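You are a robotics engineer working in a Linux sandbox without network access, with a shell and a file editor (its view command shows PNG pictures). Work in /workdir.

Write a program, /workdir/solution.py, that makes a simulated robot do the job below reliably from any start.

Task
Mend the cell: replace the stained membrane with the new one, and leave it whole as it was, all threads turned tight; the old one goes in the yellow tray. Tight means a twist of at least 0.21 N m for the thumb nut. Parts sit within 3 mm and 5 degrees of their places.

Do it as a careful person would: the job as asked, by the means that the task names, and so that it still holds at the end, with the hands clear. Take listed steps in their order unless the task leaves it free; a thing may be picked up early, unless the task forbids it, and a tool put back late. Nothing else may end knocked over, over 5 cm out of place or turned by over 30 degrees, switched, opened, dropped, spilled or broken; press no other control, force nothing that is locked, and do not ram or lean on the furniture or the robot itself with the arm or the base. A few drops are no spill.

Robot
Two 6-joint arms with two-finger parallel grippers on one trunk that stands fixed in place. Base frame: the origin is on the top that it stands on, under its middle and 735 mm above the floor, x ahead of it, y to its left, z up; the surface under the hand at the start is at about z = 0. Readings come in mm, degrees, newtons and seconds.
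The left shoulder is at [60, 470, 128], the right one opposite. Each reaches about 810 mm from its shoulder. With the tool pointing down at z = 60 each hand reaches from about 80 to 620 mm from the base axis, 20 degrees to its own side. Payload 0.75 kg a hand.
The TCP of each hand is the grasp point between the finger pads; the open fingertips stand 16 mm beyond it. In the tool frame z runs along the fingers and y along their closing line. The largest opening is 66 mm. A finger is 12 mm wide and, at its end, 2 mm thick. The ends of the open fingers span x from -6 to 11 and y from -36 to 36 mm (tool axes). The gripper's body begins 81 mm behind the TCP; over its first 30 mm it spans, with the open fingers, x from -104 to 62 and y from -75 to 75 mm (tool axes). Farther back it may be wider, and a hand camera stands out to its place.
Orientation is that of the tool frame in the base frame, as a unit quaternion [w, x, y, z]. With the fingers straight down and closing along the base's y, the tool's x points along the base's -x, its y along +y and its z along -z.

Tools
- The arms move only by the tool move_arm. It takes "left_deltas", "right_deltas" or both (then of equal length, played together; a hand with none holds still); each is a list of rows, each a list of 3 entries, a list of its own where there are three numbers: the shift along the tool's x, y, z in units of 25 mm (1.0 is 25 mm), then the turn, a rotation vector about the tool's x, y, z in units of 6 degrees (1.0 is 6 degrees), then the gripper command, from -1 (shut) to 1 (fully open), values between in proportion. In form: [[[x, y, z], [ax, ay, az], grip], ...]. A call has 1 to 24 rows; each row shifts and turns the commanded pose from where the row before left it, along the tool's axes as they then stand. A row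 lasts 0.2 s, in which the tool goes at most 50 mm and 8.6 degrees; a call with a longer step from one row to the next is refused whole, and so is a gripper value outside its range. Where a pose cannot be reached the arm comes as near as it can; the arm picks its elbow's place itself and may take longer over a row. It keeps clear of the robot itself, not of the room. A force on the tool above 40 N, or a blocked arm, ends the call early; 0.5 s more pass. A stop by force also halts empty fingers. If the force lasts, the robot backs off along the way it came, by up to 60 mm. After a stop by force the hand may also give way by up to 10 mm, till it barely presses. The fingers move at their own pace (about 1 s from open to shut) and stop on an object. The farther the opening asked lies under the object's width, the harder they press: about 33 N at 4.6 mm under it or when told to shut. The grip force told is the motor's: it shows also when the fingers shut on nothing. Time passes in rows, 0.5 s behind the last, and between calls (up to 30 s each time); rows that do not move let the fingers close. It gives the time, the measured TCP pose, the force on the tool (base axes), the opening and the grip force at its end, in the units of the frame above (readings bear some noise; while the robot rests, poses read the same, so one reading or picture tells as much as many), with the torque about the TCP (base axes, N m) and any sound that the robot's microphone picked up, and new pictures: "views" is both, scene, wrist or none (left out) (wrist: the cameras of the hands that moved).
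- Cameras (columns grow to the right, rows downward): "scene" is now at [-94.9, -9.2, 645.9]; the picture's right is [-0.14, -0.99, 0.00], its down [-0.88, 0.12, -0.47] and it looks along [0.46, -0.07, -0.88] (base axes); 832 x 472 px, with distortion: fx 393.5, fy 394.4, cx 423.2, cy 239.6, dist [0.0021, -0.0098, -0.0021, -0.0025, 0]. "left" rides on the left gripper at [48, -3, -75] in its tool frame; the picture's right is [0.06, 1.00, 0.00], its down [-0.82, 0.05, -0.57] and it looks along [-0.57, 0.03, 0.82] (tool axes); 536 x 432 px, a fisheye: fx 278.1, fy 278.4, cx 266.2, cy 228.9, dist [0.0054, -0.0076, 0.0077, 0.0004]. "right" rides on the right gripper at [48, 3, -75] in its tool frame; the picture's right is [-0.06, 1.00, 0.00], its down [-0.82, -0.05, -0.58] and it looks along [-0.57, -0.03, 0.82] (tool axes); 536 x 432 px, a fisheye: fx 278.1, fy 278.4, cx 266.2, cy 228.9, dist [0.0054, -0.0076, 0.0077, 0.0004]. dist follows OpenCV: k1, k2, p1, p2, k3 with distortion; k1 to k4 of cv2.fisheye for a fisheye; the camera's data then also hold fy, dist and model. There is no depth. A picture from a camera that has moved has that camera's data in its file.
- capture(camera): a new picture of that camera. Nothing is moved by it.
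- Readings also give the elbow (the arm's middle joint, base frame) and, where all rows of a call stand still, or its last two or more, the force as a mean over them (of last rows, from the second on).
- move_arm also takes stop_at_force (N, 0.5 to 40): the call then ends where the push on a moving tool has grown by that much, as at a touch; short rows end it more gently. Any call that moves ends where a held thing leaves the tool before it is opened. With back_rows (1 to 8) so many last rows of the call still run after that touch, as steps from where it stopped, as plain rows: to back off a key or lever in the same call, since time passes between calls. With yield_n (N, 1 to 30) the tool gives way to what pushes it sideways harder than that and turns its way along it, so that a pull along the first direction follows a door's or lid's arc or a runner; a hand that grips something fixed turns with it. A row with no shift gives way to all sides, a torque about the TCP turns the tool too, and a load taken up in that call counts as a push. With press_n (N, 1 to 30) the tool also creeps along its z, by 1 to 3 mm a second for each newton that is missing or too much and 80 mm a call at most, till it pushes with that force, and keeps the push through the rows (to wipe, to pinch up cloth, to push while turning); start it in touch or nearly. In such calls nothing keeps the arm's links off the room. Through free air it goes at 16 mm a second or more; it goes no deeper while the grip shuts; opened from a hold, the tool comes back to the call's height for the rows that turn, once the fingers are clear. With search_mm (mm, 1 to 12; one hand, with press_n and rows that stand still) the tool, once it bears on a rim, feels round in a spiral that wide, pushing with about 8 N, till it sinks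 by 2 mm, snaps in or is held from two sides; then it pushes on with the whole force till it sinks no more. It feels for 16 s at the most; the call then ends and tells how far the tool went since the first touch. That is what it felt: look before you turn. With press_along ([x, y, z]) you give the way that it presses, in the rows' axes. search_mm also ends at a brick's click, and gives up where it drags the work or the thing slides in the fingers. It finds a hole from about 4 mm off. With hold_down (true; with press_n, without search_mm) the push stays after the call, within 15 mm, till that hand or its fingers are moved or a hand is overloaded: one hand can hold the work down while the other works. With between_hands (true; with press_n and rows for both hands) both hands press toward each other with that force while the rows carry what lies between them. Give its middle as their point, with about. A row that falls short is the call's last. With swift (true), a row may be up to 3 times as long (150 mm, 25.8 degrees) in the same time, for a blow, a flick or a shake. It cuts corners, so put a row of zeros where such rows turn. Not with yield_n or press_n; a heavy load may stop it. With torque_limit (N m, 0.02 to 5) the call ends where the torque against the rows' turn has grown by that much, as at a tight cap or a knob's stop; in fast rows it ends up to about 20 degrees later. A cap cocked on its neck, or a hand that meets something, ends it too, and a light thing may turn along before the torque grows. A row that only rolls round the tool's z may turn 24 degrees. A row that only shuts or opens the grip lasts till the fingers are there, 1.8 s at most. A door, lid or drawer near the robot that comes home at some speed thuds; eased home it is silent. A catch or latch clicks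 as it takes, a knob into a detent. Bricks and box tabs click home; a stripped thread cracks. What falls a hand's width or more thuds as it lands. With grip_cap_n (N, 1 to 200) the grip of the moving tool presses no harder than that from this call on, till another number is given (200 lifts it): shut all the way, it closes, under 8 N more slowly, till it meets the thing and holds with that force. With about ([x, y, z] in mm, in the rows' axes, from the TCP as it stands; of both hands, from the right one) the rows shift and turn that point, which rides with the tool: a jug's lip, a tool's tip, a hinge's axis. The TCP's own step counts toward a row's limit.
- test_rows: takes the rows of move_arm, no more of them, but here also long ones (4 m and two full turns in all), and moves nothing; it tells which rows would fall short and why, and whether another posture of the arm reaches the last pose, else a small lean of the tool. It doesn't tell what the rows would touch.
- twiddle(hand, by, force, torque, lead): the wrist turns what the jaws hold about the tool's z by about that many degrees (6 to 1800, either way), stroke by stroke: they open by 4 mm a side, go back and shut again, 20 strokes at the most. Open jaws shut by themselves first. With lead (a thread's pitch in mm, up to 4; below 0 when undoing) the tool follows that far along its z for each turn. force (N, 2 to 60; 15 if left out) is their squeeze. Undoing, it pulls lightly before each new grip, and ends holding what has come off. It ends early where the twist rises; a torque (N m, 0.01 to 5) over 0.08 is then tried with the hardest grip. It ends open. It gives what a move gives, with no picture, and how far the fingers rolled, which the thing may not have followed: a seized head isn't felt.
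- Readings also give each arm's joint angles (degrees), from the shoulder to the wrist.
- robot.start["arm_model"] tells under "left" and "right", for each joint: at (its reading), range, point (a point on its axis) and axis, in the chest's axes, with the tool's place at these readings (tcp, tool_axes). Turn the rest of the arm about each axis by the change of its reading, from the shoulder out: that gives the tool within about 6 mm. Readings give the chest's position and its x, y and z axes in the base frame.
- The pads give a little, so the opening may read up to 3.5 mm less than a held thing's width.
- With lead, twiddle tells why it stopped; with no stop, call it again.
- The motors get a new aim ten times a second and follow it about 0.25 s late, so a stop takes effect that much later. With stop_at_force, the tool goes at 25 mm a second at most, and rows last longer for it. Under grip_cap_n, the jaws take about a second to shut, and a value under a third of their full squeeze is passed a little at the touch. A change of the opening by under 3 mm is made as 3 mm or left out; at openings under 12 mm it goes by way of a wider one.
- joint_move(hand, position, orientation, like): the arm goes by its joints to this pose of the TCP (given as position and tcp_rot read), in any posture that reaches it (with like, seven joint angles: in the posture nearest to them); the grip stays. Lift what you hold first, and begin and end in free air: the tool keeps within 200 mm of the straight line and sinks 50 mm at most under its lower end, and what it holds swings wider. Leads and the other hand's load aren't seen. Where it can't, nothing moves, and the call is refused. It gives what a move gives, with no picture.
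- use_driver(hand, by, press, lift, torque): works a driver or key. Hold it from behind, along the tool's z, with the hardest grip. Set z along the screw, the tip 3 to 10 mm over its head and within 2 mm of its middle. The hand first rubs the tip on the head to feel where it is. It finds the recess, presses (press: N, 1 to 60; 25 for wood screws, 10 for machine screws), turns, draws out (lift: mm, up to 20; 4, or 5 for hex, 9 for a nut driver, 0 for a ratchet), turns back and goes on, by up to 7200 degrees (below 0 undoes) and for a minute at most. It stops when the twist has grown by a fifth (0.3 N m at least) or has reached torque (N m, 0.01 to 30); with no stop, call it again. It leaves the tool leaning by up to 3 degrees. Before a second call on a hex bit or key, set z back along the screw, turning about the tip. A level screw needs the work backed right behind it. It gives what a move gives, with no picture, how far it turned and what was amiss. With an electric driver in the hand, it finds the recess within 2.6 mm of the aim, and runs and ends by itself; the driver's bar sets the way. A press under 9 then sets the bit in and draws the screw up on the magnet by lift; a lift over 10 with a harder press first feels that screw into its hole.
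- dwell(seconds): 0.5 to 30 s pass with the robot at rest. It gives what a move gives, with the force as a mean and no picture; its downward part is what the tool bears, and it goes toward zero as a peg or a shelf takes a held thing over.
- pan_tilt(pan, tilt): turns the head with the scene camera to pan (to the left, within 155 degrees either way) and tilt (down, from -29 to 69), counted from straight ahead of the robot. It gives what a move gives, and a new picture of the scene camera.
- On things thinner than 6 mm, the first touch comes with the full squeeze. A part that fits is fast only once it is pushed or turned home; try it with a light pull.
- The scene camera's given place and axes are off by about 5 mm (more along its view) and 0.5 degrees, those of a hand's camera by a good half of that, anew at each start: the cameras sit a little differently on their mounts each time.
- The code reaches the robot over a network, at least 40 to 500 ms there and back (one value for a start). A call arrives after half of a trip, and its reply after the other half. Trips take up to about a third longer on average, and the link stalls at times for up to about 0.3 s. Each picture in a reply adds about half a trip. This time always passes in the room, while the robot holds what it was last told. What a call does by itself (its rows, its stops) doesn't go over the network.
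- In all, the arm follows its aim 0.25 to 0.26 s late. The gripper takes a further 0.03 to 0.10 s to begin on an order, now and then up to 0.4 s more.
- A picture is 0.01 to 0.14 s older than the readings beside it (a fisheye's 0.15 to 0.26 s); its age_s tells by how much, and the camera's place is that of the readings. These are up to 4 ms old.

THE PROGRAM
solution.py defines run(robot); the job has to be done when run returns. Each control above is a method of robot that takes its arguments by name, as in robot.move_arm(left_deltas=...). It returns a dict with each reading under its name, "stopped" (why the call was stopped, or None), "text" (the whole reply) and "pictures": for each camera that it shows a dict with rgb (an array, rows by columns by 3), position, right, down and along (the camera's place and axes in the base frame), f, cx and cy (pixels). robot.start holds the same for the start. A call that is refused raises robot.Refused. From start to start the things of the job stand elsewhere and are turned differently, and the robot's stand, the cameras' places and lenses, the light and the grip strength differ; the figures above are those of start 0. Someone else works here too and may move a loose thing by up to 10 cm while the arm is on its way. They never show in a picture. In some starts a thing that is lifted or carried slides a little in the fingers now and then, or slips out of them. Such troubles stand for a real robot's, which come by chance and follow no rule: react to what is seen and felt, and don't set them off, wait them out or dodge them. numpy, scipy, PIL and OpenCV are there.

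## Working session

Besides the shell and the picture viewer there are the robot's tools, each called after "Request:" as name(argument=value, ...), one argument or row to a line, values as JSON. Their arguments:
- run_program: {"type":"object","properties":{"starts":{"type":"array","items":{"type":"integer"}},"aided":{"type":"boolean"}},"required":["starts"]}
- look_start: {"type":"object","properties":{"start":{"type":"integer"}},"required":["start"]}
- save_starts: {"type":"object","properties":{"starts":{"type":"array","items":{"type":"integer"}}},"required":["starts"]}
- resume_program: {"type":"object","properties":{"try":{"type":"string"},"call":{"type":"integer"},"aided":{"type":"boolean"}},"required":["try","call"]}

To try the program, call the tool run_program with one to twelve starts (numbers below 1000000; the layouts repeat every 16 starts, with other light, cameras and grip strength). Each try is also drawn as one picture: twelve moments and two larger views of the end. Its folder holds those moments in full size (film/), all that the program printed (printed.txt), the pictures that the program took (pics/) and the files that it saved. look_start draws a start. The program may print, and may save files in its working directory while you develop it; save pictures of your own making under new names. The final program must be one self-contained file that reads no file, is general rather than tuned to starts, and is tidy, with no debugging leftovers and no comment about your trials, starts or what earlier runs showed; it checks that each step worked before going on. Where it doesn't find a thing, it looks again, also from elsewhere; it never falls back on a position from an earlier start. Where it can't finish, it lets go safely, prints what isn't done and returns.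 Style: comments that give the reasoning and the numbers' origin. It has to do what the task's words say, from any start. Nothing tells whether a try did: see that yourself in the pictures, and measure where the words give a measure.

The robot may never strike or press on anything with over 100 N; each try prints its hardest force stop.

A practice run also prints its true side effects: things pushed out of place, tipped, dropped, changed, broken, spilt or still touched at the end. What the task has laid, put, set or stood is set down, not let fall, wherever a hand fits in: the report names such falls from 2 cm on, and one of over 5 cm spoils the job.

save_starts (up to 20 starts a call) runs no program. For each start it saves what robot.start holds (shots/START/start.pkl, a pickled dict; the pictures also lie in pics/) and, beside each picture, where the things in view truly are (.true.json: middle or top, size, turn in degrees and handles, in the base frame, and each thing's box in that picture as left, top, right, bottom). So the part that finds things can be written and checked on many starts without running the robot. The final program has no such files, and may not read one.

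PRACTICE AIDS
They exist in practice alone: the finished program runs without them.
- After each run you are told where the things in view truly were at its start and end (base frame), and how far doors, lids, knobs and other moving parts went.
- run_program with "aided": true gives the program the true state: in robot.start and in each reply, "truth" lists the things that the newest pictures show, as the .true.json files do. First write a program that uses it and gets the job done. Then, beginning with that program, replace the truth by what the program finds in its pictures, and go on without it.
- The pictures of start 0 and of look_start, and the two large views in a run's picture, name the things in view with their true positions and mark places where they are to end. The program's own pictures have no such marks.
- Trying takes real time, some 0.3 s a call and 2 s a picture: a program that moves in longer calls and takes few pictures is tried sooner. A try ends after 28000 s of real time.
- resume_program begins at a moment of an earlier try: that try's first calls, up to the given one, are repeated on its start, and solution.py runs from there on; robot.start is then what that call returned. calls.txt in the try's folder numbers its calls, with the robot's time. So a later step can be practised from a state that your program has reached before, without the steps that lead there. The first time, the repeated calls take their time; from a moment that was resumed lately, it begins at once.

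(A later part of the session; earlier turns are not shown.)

View /workdir/runs/058_start2053/film.png

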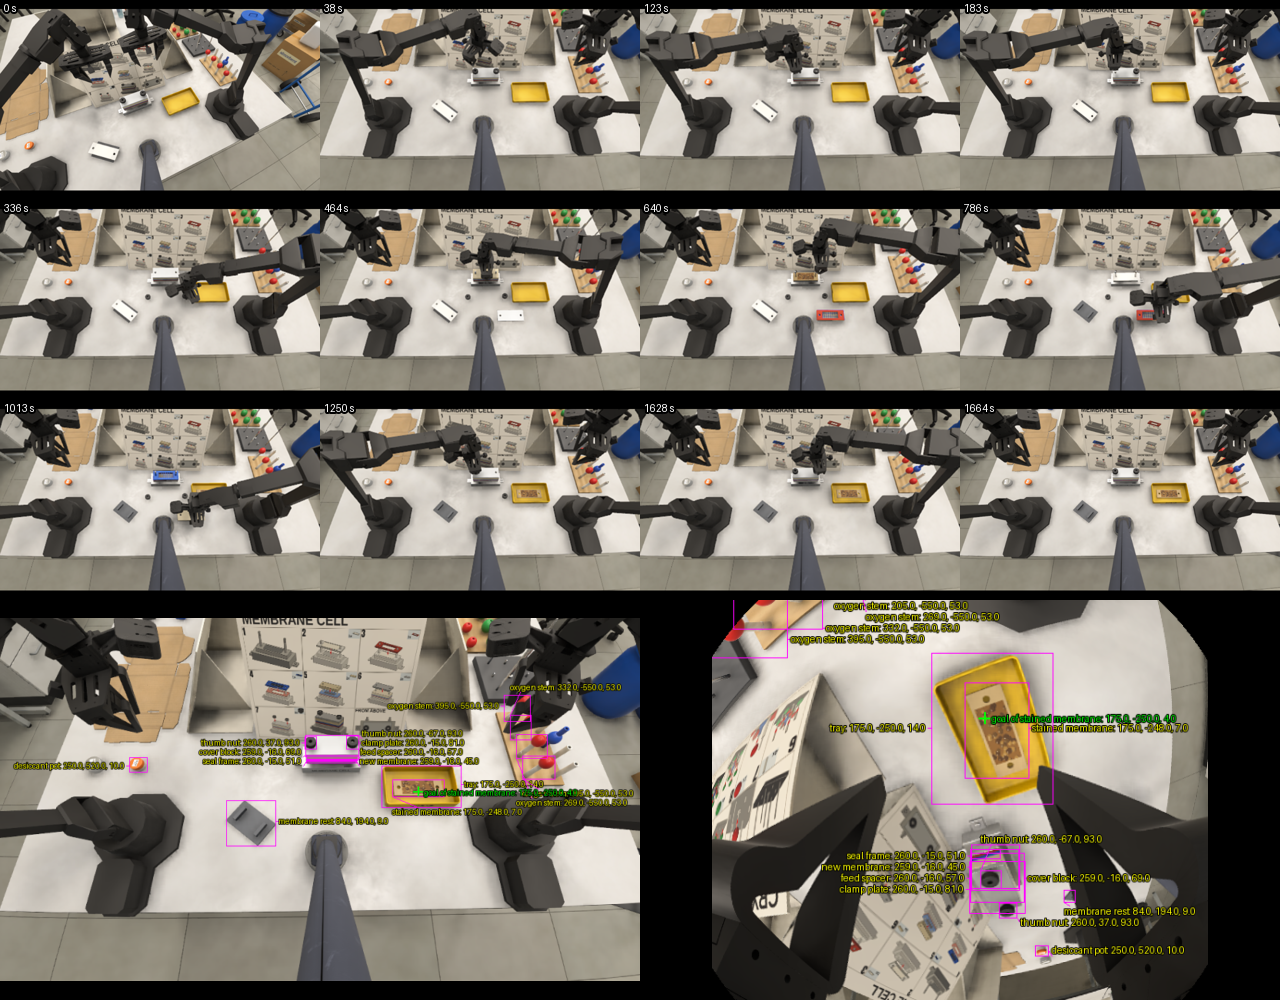

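View /workdir/dev/m.png

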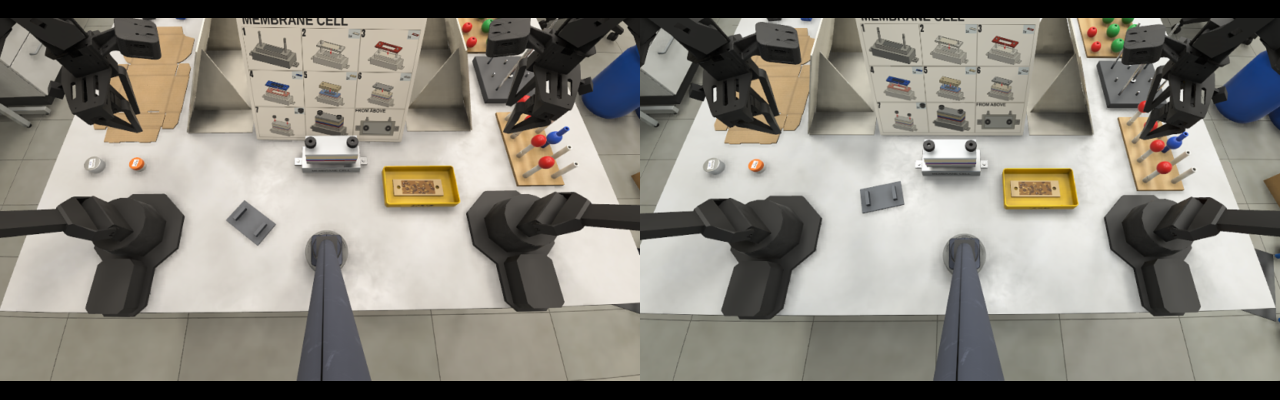

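```bash
cd /workdir; cat src/10_geom.py src/20_vision.py; sed -n 1,95p src/30_things.py
```

```text
# ---------------------------------------------------------------- geometry

def pose(R=None, p=(0, 0, 0)):
    T = np.eye(4)
    T[:3, 3] = p
    if R is not None:
        T[:3, :3] = R
    return T


def shift(x=0.0, y=0.0, z=0.0):
    return pose(None, (x, y, z))


def inv(T):
    return pose(T[:3, :3].T, -T[:3, :3].T @ T[:3, 3])


def app(T, P):
    return np.asarray(P, float) @ T[:3, :3].T + T[:3, 3]


def rot(v):
    return Rotation.from_rotvec(v).as_matrix()


def rotvec(R):
    return Rotation.from_matrix(R[:3, :3]).as_rotvec()


def turn(axis, degrees):
    return pose(rot(np.eye(3)['xyz'.index(axis)] * np.radians(degrees)))


def flat(x, y, z, yaw):
    """A level pose."""
    return shift(x, y, z) @ turn('z', yaw)


def yaw_of(T):
    return np.degrees(np.arctan2(T[1, 0], T[0, 0]))


def levelled(T, z):
    return flat(T[0, 3], T[1, 3], z, yaw_of(T))


def turned_like(T, other):
    return T @ turn('z', yaw_of(other) - yaw_of(T))


def heading(T, point):
    """The level pose T, turned to have its x towards the point."""
    x, y = point - T[:2, 3]
    return flat(*T[:3, 3], np.degrees(np.arctan2(y, x)))


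def over(S, T, length, width):
    """Whether T lies over the rectangle of this size about S."""
    return (np.abs((inv(S) @ T)[:2, 3]) < [length / 2, width / 2]).all()


def tilt_of(T):
    return np.degrees(np.arccos(np.clip(T[2, 2], -1, 1)))


def nudge(T, x):
    """T after a small shift x[:3] and turn x[3:] in its own axes."""
    return T @ pose(rot(x[3:]), x[:3])


def gap(A, B):
    """The nudge that takes A to B."""
    D = inv(A) @ B
    return np.r_[D[:3, 3], rotvec(D)]


def spread(xy, z, tilt, yaw):
    """Standard deviations of a pose, from mm and degrees."""
    return np.r_[xy, xy, z, np.radians([tilt, tilt, yaw])]


def orthonormal(R):
    u, _, vt = np.linalg.svd(np.asarray(R, float))
    return u @ vt


DOWN = turn('x', 180)  # takes a level frame to a tool that points down


# ---------------------------------------------------------------- pictures

class View:
    """A picture with its lens model; T is the camera's pose as read."""

    def __init__(self, pic):
        self.rgb = np.asarray(pic['rgb'])
        self.h, self.w = self.rgb.shape[:2]
        self.T = pose(orthonormal(np.array([pic['right'], pic['down'], pic['along']]).T), pic['position'])
        self.f = np.array([pic['f'], pic.get('fy', pic['f'])])
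        self.c = np.array([pic['cx'], pic['cy']])
        self.k = np.r_[pic.get('dist', []), np.zeros(5)]
        self.fisheye = pic.get('model') == 'fisheye'
        self.img = cv2.GaussianBlur(self.rgb.astype(np.float32), (0, 0), 0.7)
        self.blind = np.zeros((self.h, self.w), bool)  # pixels that hide the things looked for
        self.maps = {}

    def _stretch(self, angle):
        k, a = self.k, angle * angle
        return 1 + a * (k[0] + a * (k[1] + a * (k[2] + a * k[3])))

    def px(self, P):
        """Pixels of points in the camera's frame."""
        P, k = np.asarray(P, float), self.k
        if self.fisheye:
            r = np.hypot(P[..., 0], P[..., 1]) + 1e-9
            angle = np.arctan2(r, P[..., 2])
            return P[..., :2] * (angle * self._stretch(angle) / r)[..., None] * self.f + self.c
        depth = np.maximum(P[..., 2], 1e-3)
        x, y = np.clip(P[..., 0] / depth, -2, 2), np.clip(P[..., 1] / depth, -2, 2)
        r2 = x * x + y * y
        g = 1 + r2 * (k[0] + r2 * (k[1] + r2 * k[4]))
        return np.stack([x * g + 2 * k[2] * x * y + k[3] * (r2 + 2 * x * x),
                         y * g + k[2] * (r2 + 2 * y * y) + 2 * k[3] * x * y], -1) * self.f + self.c

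    def sample(self, uv):
        """Colours at subpixel places."""
        m = uv.reshape(len(uv), -1, 2).astype(np.float32)
        out = cv2.remap(self.img, m[..., 0], m[..., 1], cv2.INTER_LINEAR, borderMode=cv2.BORDER_REPLICATE)
        return out.reshape(uv.shape[:-1] + (3,))

    def clear(self, uv):
        """Which places are inside the picture and not hidden; also their row and column."""
        col = np.clip(np.rint(uv[..., 0]), 0, self.w - 1).astype(int)
        row = np.clip(np.rint(uv[..., 1]), 0, self.h - 1).astype(int)
        inside = (col > 1) & (col < self.w - 2) & (row > 1) & (row < self.h - 2)
        return inside & ~self.blind[row, col], row, col

    def cover(self, P, margin=3):
        """Mask of the outline P (camera frame), grown by margin pixels."""
        t = np.linspace(0, 1, 10, endpoint=False)[:, None, None]
        outline = (P + t * (np.roll(P, -1, 0) - P)).transpose(1, 0, 2).reshape(-1, 3)
        mask = np.zeros((self.h, self.w), np.uint8)
        points = np.rint(self.px(outline)).astype(np.int32)
        cv2.fillPoly(mask, [points], 1)
        cv2.polylines(mask, [points], True, 1, 2 * margin + 1)
        return mask > 0

    def edges(self, slack):
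        if slack not in self.maps:
            self.maps[slack] = edge_maps(self.img, slack)
        return self.maps[slack]

    def balanced(self, colours, guess=1.0):
        """Colours freed of the camera's cast; the bare table, which fills most of a picture, is 1.

        An overexposed channel is taken to be as in the guessed colour, but at most a fifth brighter.
        """
        some = self.img[::4, ::4].reshape(-1, 3)
        ratio = colours / np.median(some[some.min(1) >= np.percentile(some.min(1), 65)], 0)
        expected = (ratio / guess).max(-1, keepdims=True) * guess
        return np.where(colours > 248, np.minimum(expected, 1.2 * ratio), ratio)

    def plan(self, camera, z, x, y):
        """The plane at height z as seen from straight above, rows along x and columns along y (2 mm each)."""
        X, Y = np.meshgrid(np.repeat(x, 2) + np.tile([-0.5, 0.5], len(x)),
                           np.repeat(y, 2) + np.tile([-0.5, 0.5], len(y)), indexing='ij')
        P = app(inv(camera), np.stack([X, Y, np.full_like(X, z)], -1))
        uv = self.px(P)
        seen = self.clear(uv)[0] & (P[..., 2] > 0)
        return cv2.resize(self.sample(uv), (len(y), len(x)), interpolation=cv2.INTER_AREA), seen[::2, ::2]


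def tone_of(rgb):
    """Redness, blueness and (counting for less, as shade changes it) lightness of colours; white is 0."""
    r, g, b = np.moveaxis(np.log((np.asarray(rgb) + 0.1) / 1.1), -1, 0)
    return np.stack([r - g, b - g, 0.2 * g], -1)


def edge_maps(img, slack):
    """For 12 directions: how well each pixel lies within slack pixels of such an edge."""
    g = np.log(img + 25)
    gx, gy = cv2.Sobel(g, cv2.CV_32F, 1, 0) / 8, cv2.Sobel(g, cv2.CV_32F, 0, 1) / 8
    xx, xy, yy = (cv2.GaussianBlur((a * b).mean(2), (0, 0), 0.8) for a, b in ((gx, gx), (gx, gy), (gy, gy)))
    energy, angle = np.hypot(xx - yy, 2 * xy), 0.5 * np.arctan2(2 * xy, xx - yy)
    # Saturates at 2 % a pixel, so that a faint white edge counts like a black one.
    strength = energy / (energy + 0.02 ** 2)
    disc = cv2.getStructuringElement(cv2.MORPH_ELLIPSE, (2 * slack + 1,) * 2)
    maps = []
    for b in range(12):
        c = np.cos(angle - np.float32(b * np.pi / 12))
        for _ in range(4):
            c *= c
        maps.append(cv2.GaussianBlur(cv2.dilate(strength * c, disc), (0, 0), 0.6 * slack + 0.3))
    return np.array(maps)


def direction_bins(across, down):
    """Which of the edge maps belongs to an edge that runs this way in a picture."""
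    return np.rint(np.arctan2(down, across) / np.pi * 12 + 6).astype(int) % 12


class Shape:
    """Points along a thing's edges, and the boxes and upright cylinders that hide them."""

    def __init__(self):
        self.P, self.D = np.zeros((0, 3)), np.zeros((0, 3))
        self.boxes, self.cylinders = [], []

    def _add(self, P, D):
        self.P, self.D = np.vstack([self.P, P]), np.vstack([self.D, np.broadcast_to(D, P.shape)])

    def line(self, a, b, step=6.0):
        a, b = np.array(a, float), np.array(b, float)
        length = np.linalg.norm(b - a)
        n = max(1, int(length / step))
        self._add(a + (np.arange(n)[:, None] + 0.5) / n * (b - a), (b - a) / length)

    def ring(self, u, radius, z, n=14):
        a = np.arange(n) * 2 * np.pi / n
        self._add(np.stack([u + radius * np.cos(a), radius * np.sin(a), z + 0 * a], 1),
                  np.stack([-np.sin(a), np.cos(a), 0 * a], 1))

    def rectangle(self, length, width, z, u=0.0, step=6.0):
        corners = corners_of(length, width, z) + [u, 0, 0]
        for i in range(4):
            self.line(corners[i - 1], corners[i], step)

    def box(self, length, width, z0, z1, u=0.0):
        self.boxes.append(np.array([[u - length / 2, -width / 2, z0], [u + length / 2, width / 2, z1]]))

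    def cylinder(self, u, radius, z0, z1):
        self.cylinders.append((np.array([u, 0.0]), radius, z0, z1))

    def visible(self, C):
        """Edge points and their directions that a camera sees; C is the thing's pose in its frame."""
        eye, P, D = inv(C)[:3, 3], [self.P], [self.D]
        for centre, radius, z0, z1 in self.cylinders:  # their flanks depend on the viewpoint
            e = eye[:2] - centre
            if np.hypot(*e) > 2 * radius:
                z = np.arange(z0 + 2, z1 - 1, 4.0)
                for a in np.arctan2(e[1], e[0]) + np.array([-1, 1]) * np.arccos(radius / np.hypot(*e)):
                    P.append(np.c_[np.tile(centre + radius * np.array([np.cos(a), np.sin(a)]), (len(z), 1)), z])
                    D.append(np.tile([0, 0, 1.0], (len(z), 1)))
        P, D = np.vstack(P), np.vstack(D)
        d = eye - P
        d[np.abs(d) < 1e-9] = 1e-9
        hidden = np.zeros(len(P), bool)
        skin = 0.05  # a solid does not hide its own surface
        for low, high in self.boxes:
            a, b = (low + skin - P) / d, (high - skin - P) / d
            hidden |= np.maximum(np.minimum(a, b).max(1), 0) < np.minimum(np.maximum(a, b).min(1), 1)
        for centre, radius, z0, z1 in self.cylinders:
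            a, b = (z0 + skin - P[:, 2]) / d[:, 2], (z1 - skin - P[:, 2]) / d[:, 2]
            t0, t1 = np.maximum(np.minimum(a, b), 0), np.minimum(np.maximum(a, b), 1)
            t = np.clip(((centre - P[:, :2]) * d[:, :2]).sum(1) / (d[:, :2] ** 2).sum(1), t0, np.maximum(t0, t1))
            hidden |= (t0 < t1) & (np.linalg.norm(P[:, :2] + t[:, None] * d[:, :2] - centre, axis=1) < radius - skin)
        return P[~hidden], D[~hidden]


def corners_of(length, width, z):
    return np.array([[a * length / 2, b * width / 2, z] for a, b in ((1, 1), (-1, 1), (-1, -1), (1, -1))])


def search(view, shape, C, cov, n=3000):
    """Of poses drawn about C, the one whose edges lie best on the picture's; ever finer."""
    rng = np.random.default_rng(0)
    root = np.linalg.cholesky(cov)
    best = [C]
    for slack, scale in ((4, 1.2), (2, 0.3), (1, 0.1)):
        maps, found = view.edges(slack), []
        for B in best:
            P, D = shape.visible(B)
            x = rng.normal(size=(n // len(best), 6)) @ root.T * scale
            x[0] = 0
            Rs, ts = B[:3, :3] @ rot(x[:, 3:]), app(B, x[:, :3])
            ok, row, col = view.clear(view.px(P @ Rs.transpose(0, 2, 1) + ts[:, None]))
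            t = view.px(app(B, P + D)) - view.px(app(B, P))
            score = np.where(ok, maps[direction_bins(*t.T), row, col], 0.3).mean(1)
            found += [(score[k], pose(Rs[k], ts[k])) for k in np.argsort(-score)[:6]]
        best = [T for _, T in sorted(found, key=lambda f: -f[0])[:6]]
    return best[0]


def edge_offsets(view, shape, C, sigma):
    """For each visible edge point: its normal, the offset along it to the likeliest edge, a weight."""
    P, D = shape.visible(C)
    uv = view.px(app(C, P))
    t = view.px(app(C, P + D)) - uv
    length = np.linalg.norm(t, axis=1)
    ok = view.clear(uv)[0] & (length > 0.15)
    P, uv, t = P[ok], uv[ok], t[ok] / length[ok, None]
    normal = np.stack([-t[:, 1], t[:, 0]], 1)
    if not len(P):
        return P, normal, np.zeros(0), np.zeros(0)
    reach = np.ceil(2.5 * sigma + 2)
    s = np.arange(-reach, reach + 0.1, 0.5)
    across = uv[:, None] + s[:, None] * normal[:, None]
    profile = view.sample(across[:, :, None] + np.arange(-2, 3)[:, None] * t[:, None, None]).mean(2)
    g = np.linalg.norm(profile[:, 2:] - profile[:, :-2], axis=2) / np.sqrt(3) * view.clear(across[:, 1:-1])[0]
    before, here, after = g[:, :-2], g[:, 1:-1], g[:, 2:]
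    peak = (here >= before) & (here > after) & (before > 0) & (after > 0)
    offset = peak * (s[2:-2] + 0.25 * (before - after) / np.minimum(before - 2 * here + after, -1e-6))
    # Three grey levels a pixel is about where an edge rises out of the grain.
    weight = peak * here ** 2 / (here ** 2 + 3.0 ** 2) * np.exp(-0.5 * (offset / sigma) ** 2)
    pick = np.arange(len(P)), weight.argmax(1)
    return P, normal, offset[pick], weight[pick]


Fit = namedtuple('Fit', 'C cov quality count')


def fit(view, shape, C0, cov, start=None):
    """The pose that lays the shape's edges on the picture's, given the prior C0, cov."""
    C = search(view, shape, C0, cov) if start is None else start
    prior = np.linalg.inv(cov)
    for sigma in (3, 2, 1.5, 1, 1, 0.8, 0.8):
        P, normal, offset, weight = edge_offsets(view, shape, C, sigma)
        uv = view.px(app(C, P))
        J = np.stack([((view.px(app(nudge(C, e * 1e-4), P)) - uv) * normal).sum(1) * 1e4 for e in np.eye(6)], 1)
        info = J.T @ (J * weight[:, None]) / sigma ** 2 + prior
        C = nudge(C, np.linalg.solve(info, J.T @ (weight * offset) / sigma ** 2 - prior @ gap(C0, C)))
    return Fit(C, np.linalg.inv(info), weight.mean() if len(P) else 0.0, len(P))


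# ---------------------------------------------------------------- the things

# Sizes in mm, as measured in pictures from the hand cameras. A thing's frame lies in the middle of
# its underside, with x along its length.
LENGTH = 132                    # of each plate
STUD_U = 52                     # the studs, and each plate's holes, from the middle
STUD_TOP = 95.5
LEDGE = 83                      # where a stud's thread ends and its wider shank begins
SEAT = 42                       # the lowest plate lies at this height
NUT_HEAD = 7                    # a nut's knurled head begins this far above its foot
NUT_MIDDLE = 11.5               # the middle of that head
NUT_R = 14.2                    # over the knurl
BOSS_R = 8.5                    # of the boss under the head
GRIP_U = 3                      # a plate held here has its near hole straight under the camera
BLACK = (0.25, 0.25, 0.25)


class Thing:
    """Something to be found by its edges and by its colour (RGB, with the table as 1)."""

    def __init__(self, name, length, width, height, colour):
        self.name, self.length, self.width, self.height = name, length, width, height
        self.colour = np.array(colour)
        self.shape = Shape()
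        self.paint = None       # points on the top that have the colour
        self.marks = []         # (u, radius) of the rings on the top that no chance match has
        self.window = None      # length and width of the opening in a plate, or of the stain on it
        self.round = length == width
        self.T = None           # where it was last seen or put
        self.flat = True        # whether it lies flat on something of known height
        self.tip = 0            # a fallen nut's pose is T @ tipped(tip)
        self.misses = 0         # failed tries to take it up where it lies
        self.squeezed = np.inf  # the opening with which a plate was taken off the cell

    @property
    def any_side(self):
        """Whether it can be taken from any side."""
        return self.round and self.tip in (0, 180)

    def likeness(self, colours, view=None):
        """From 0 to 1: how like its own these colours are, which may be as they stand in a picture."""
        tones, own = tone_of(view.balanced(colours, self.colour) if view else colours), tone_of(self.colour)
        sigma = 0.06 + 0.25 * np.linalg.norm(own)  # a strong colour varies more with the light than a pale one
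        return np.exp(-0.5 * ((tones - own) ** 2).sum(-1) / sigma ** 2)

    def match(self, view, C):
        """From 0 to 1: whether the picture has the thing's colour and marks where C puts them."""
        uv = view.px(app(C, self.paint))
        ok = view.clear(uv)[0]
        if not ok.any():
            return 0.0
        evidence = [1.0]
        for u, radius in self.marks:
            ring = Shape()
            ring.ring(u, radius, self.height)
            weight = edge_offsets(view, ring, C, 1.0)[3]
            evidence.append(weight.mean() if len(weight) > 4 else 0.5)
        return self.likeness(view.sample(uv), view)[ok].mean() * np.sqrt(min(evidence))

    def hides(self, view, C):
        """The pixels that it covers; a plate's near hole leaves some free."""
        hidden, hole = np.zeros_like(view.blind), np.full_like(view.blind, not self.round)
        for z in (0, self.height / 2, self.height):
            rim = Shape()
            rim.ring(STUD_U, 4.6, z)
            hole &= view.cover(app(C, rim.P), 0)
            hidden |= view.cover(app(C, corners_of(self.length, self.width, z)))
        return hidden & ~hole

    def corners(self):
        return block(self.length, self.width, 0, self.height)


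def block(length, width, z0, z1):
    return np.vstack([corners_of(length, width, z) for z in (z0, z1)])


def octagon(size, top):
    return np.vstack([block(size, 0.41 * size, 0, top), block(0.41 * size, size, 0, top)])


def grid(us, vs, z):
    return np.array([[u, v, z] for u in us for v in vs], float)


def plate(name, width, height, colour, window=None):
    thing = Thing(name, LENGTH, width, height, colour)
    thing.window, thing.marks = window, [(-STUD_U, 5), (STUD_U, 5)]
    thing.shape.box(LENGTH, width, 0, height)
    for z in (0, height):
        thing.shape.rectangle(LENGTH, width, z)
    for u in (-STUD_U, STUD_U):
        thing.shape.ring(u, 5, height)
    if window:
        thing.shape.rectangle(*window, height)
```

```bash
cd /workdir; cat src/35_table.py; grep -nE "open\(|pickle|truth|print\(|start [0-9]|trial|debug|TODO" solution.py
```

```text
class Table:
    """Where on the table there is room, from pictures of the scene camera."""
    X, Y = np.arange(-40, 470, 2.0), np.arange(-460, 460, 2.0)

    def __init__(self):
        self.strange = np.ones((len(self.X), len(self.Y)), bool)  # neither bare nor a known thing

    def mask(self, outlines):
        mask = np.zeros(self.strange.shape, np.uint8)
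        for P in outlines:
            cells = np.rint((P[:, 1::-1] - [self.Y[0], self.X[0]]) / 2).astype(np.int32)
            cv2.fillConvexPoly(mask, cv2.convexHull(cells), 1)
        return mask

    def update(self, view, camera, things, links):
        """Takes in a picture, but for what the links of the arms hide. Both are given by their corners."""
        img, seen = view.plan(camera, 0, self.X, self.Y)
        # Bare table is near white and has no sharp edges; soft shadows darken it by up to a half.
        tinted = np.linalg.norm(tone_of(view.balanced(img)), axis=-1) > 0.15
        busy = ~seen | tinted | (edge_maps(img, 0).max(0) > 0.7)
        eye = camera[:3, 3]

        def behind(P):
            return eye + (P - eye) * eye[2] / np.maximum(eye[2] - P[:, 2:], 100)

        known = self.mask([np.vstack([P, behind(P)]) for P in things])
        known = cv2.dilate(known, cv2.getStructuringElement(cv2.MORPH_ELLIPSE, (21, 21)))  # and their shadows
        self.strange = np.where(self.mask(map(behind, links)), self.strange, busy & (known == 0))

    def patches(self):
        """For each place, the area in square mm of the strange patch that lies there."""
        _, labels, stats, _ = cv2.connectedComponentsWithStats((~self.strange).astype(np.uint8), connectivity=4)
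        closed = labels != 1 + stats[1:, cv2.CC_STAT_AREA].argmax()  # a white thing shows only its outline
        strange = cv2.morphologyEx(closed.astype(np.uint8), cv2.MORPH_OPEN, np.ones((3, 3)))
        _, labels, stats, _ = cv2.connectedComponentsWithStats(strange)
        return 4 * stats[labels, cv2.CC_STAT_AREA] * (strange > 0)

    @staticmethod
    def overlap(mask, P):
        """For each place of the origin: how many cells of the mask the outline P would cover."""
        size = int(np.abs(P).max() / 2) + 1
        kernel = np.zeros((2 * size + 1,) * 2, np.float32)
        cv2.fillConvexPoly(kernel, np.rint(P[:, 1::-1] / 2 + size).astype(np.int32), 1)
        return cv2.filter2D(mask.astype(np.float32), -1, kernel, borderType=cv2.BORDER_REPLICATE)

    def touches(self, mask, P):
        return self.overlap(mask, P) > 3

    def relief(self, solids):
        """The height of each place. Bare table counts as 4 mm lower, as a fingertip may well touch that."""
        area = self.patches()  # seen aslant, a tall thing covers more than a stray nut does
        relief = np.select([area > 55 ** 2, area > 25 ** 2], [300, 2 * NUT_R], -4).astype(np.float32)
        for P in solids:
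            relief = np.where(self.mask([P]), np.maximum(relief, np.float32(P[:, 2].max())), relief)
        return relief

    def depth(self, relief, P):
        """How far each point lies under the relief."""
        rows, cols = (np.clip(np.rint((P[..., k] - axis[0]) / 2).astype(int), 0, len(axis) - 1)
                      for k, axis in enumerate((self.X, self.Y)))
        return relief[rows, cols] - P[..., 2]

    @staticmethod
    def needs(thing, air, leaning=False):
        """Outlines of a thing and of the fingers, which stand 7 mm off it and are 17 mm thick further up."""
        parts = [(thing.length, thing.width, 0), (24, thing.width + 44, 0)]
        if leaning:  # such a hand is low over this much
            parts.append((170, 70, 55))
        return [corners_of(length + 2 * air, width + 2 * air, 0) + [u, 0, 0] for length, width, u in parts]

    def room(self, thing, arms, near, low, high, kept, leaning=False):
        """The level pose most like near at which these arms can put the thing down and take it up, or None.

        low and high are outlines of what the gripper's body clears and does not; kept, of other spots.
        A leaning hand leans along the pose's x and takes any spot that is large enough.
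        """
        area = self.patches()
        tall = (area > 25 ** 2) | (self.mask(high) > 0)  # anything smaller is flat, or a shadow's edge
        taken = tall | (self.mask(low) > 0)
        prices = [(taken, 5, np.inf)]  # counted in mm of way
        if not leaning:
            prices += [(taken, 16, 60), (area > 0, 5, 100), (self.mask(kept), 0, 500)]
        X, Y = np.meshgrid(self.X, self.Y, indexing='ij')
        # The gripper's body. Leaning, it has to clear the sides of the cell too.
        air, u = (25, 70) if leaning else (10, GRIP_U - 21)
        body = corners_of(104 + 62 + 2 * air, 150 + 2 * air, 0) + [u, 0, 0]
        best, least = None, np.inf
        for extra in (0, 20, -20, 40, -40):
            T = near @ turn('z', extra)
            R = turn('z', yaw_of(T))
            cost = np.hypot(X - near[0, 3], Y - near[1, 3]) + 4 * abs(extra)
            cost += 2 * np.maximum(0, 110 - X)  # what slips there may fall against the camera's mast
            for mask, air, price in prices:
                cost[np.any([self.touches(mask, app(R, P)) for P in self.needs(thing, air, leaning)], 0)] += price
            # The arm keeps off the camera's mast; a fallen nut may have to be taken from any side.
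            cost[(np.hypot(X, Y) < (140 if leaning else 115)) | (X < 50)] = np.inf
            for arm in arms:
                distance = np.hypot(X - arm.shoulder[0], Y - arm.shoulder[1])
                cost[self.touches(tall, app(R if leaning else turn('z', yaw_of(arm.facing(T))), body))] = np.inf
                cost[(distance > REACH - 15) | (distance < 215)] = np.inf
            if cost.min() < least:
                r, c = np.unravel_index(cost.argmin(), cost.shape)
                best, least = flat(X[r, c], Y[r, c], 0, yaw_of(T)), cost.min()
        return best


1955:                print('Trouble while trying to %s: %s.' % (what, trouble))
1958:            print('Not done: %s.' % '; '.join(what for what, _ in steps[k:]))
1960:    print('The cell is mended.')
```

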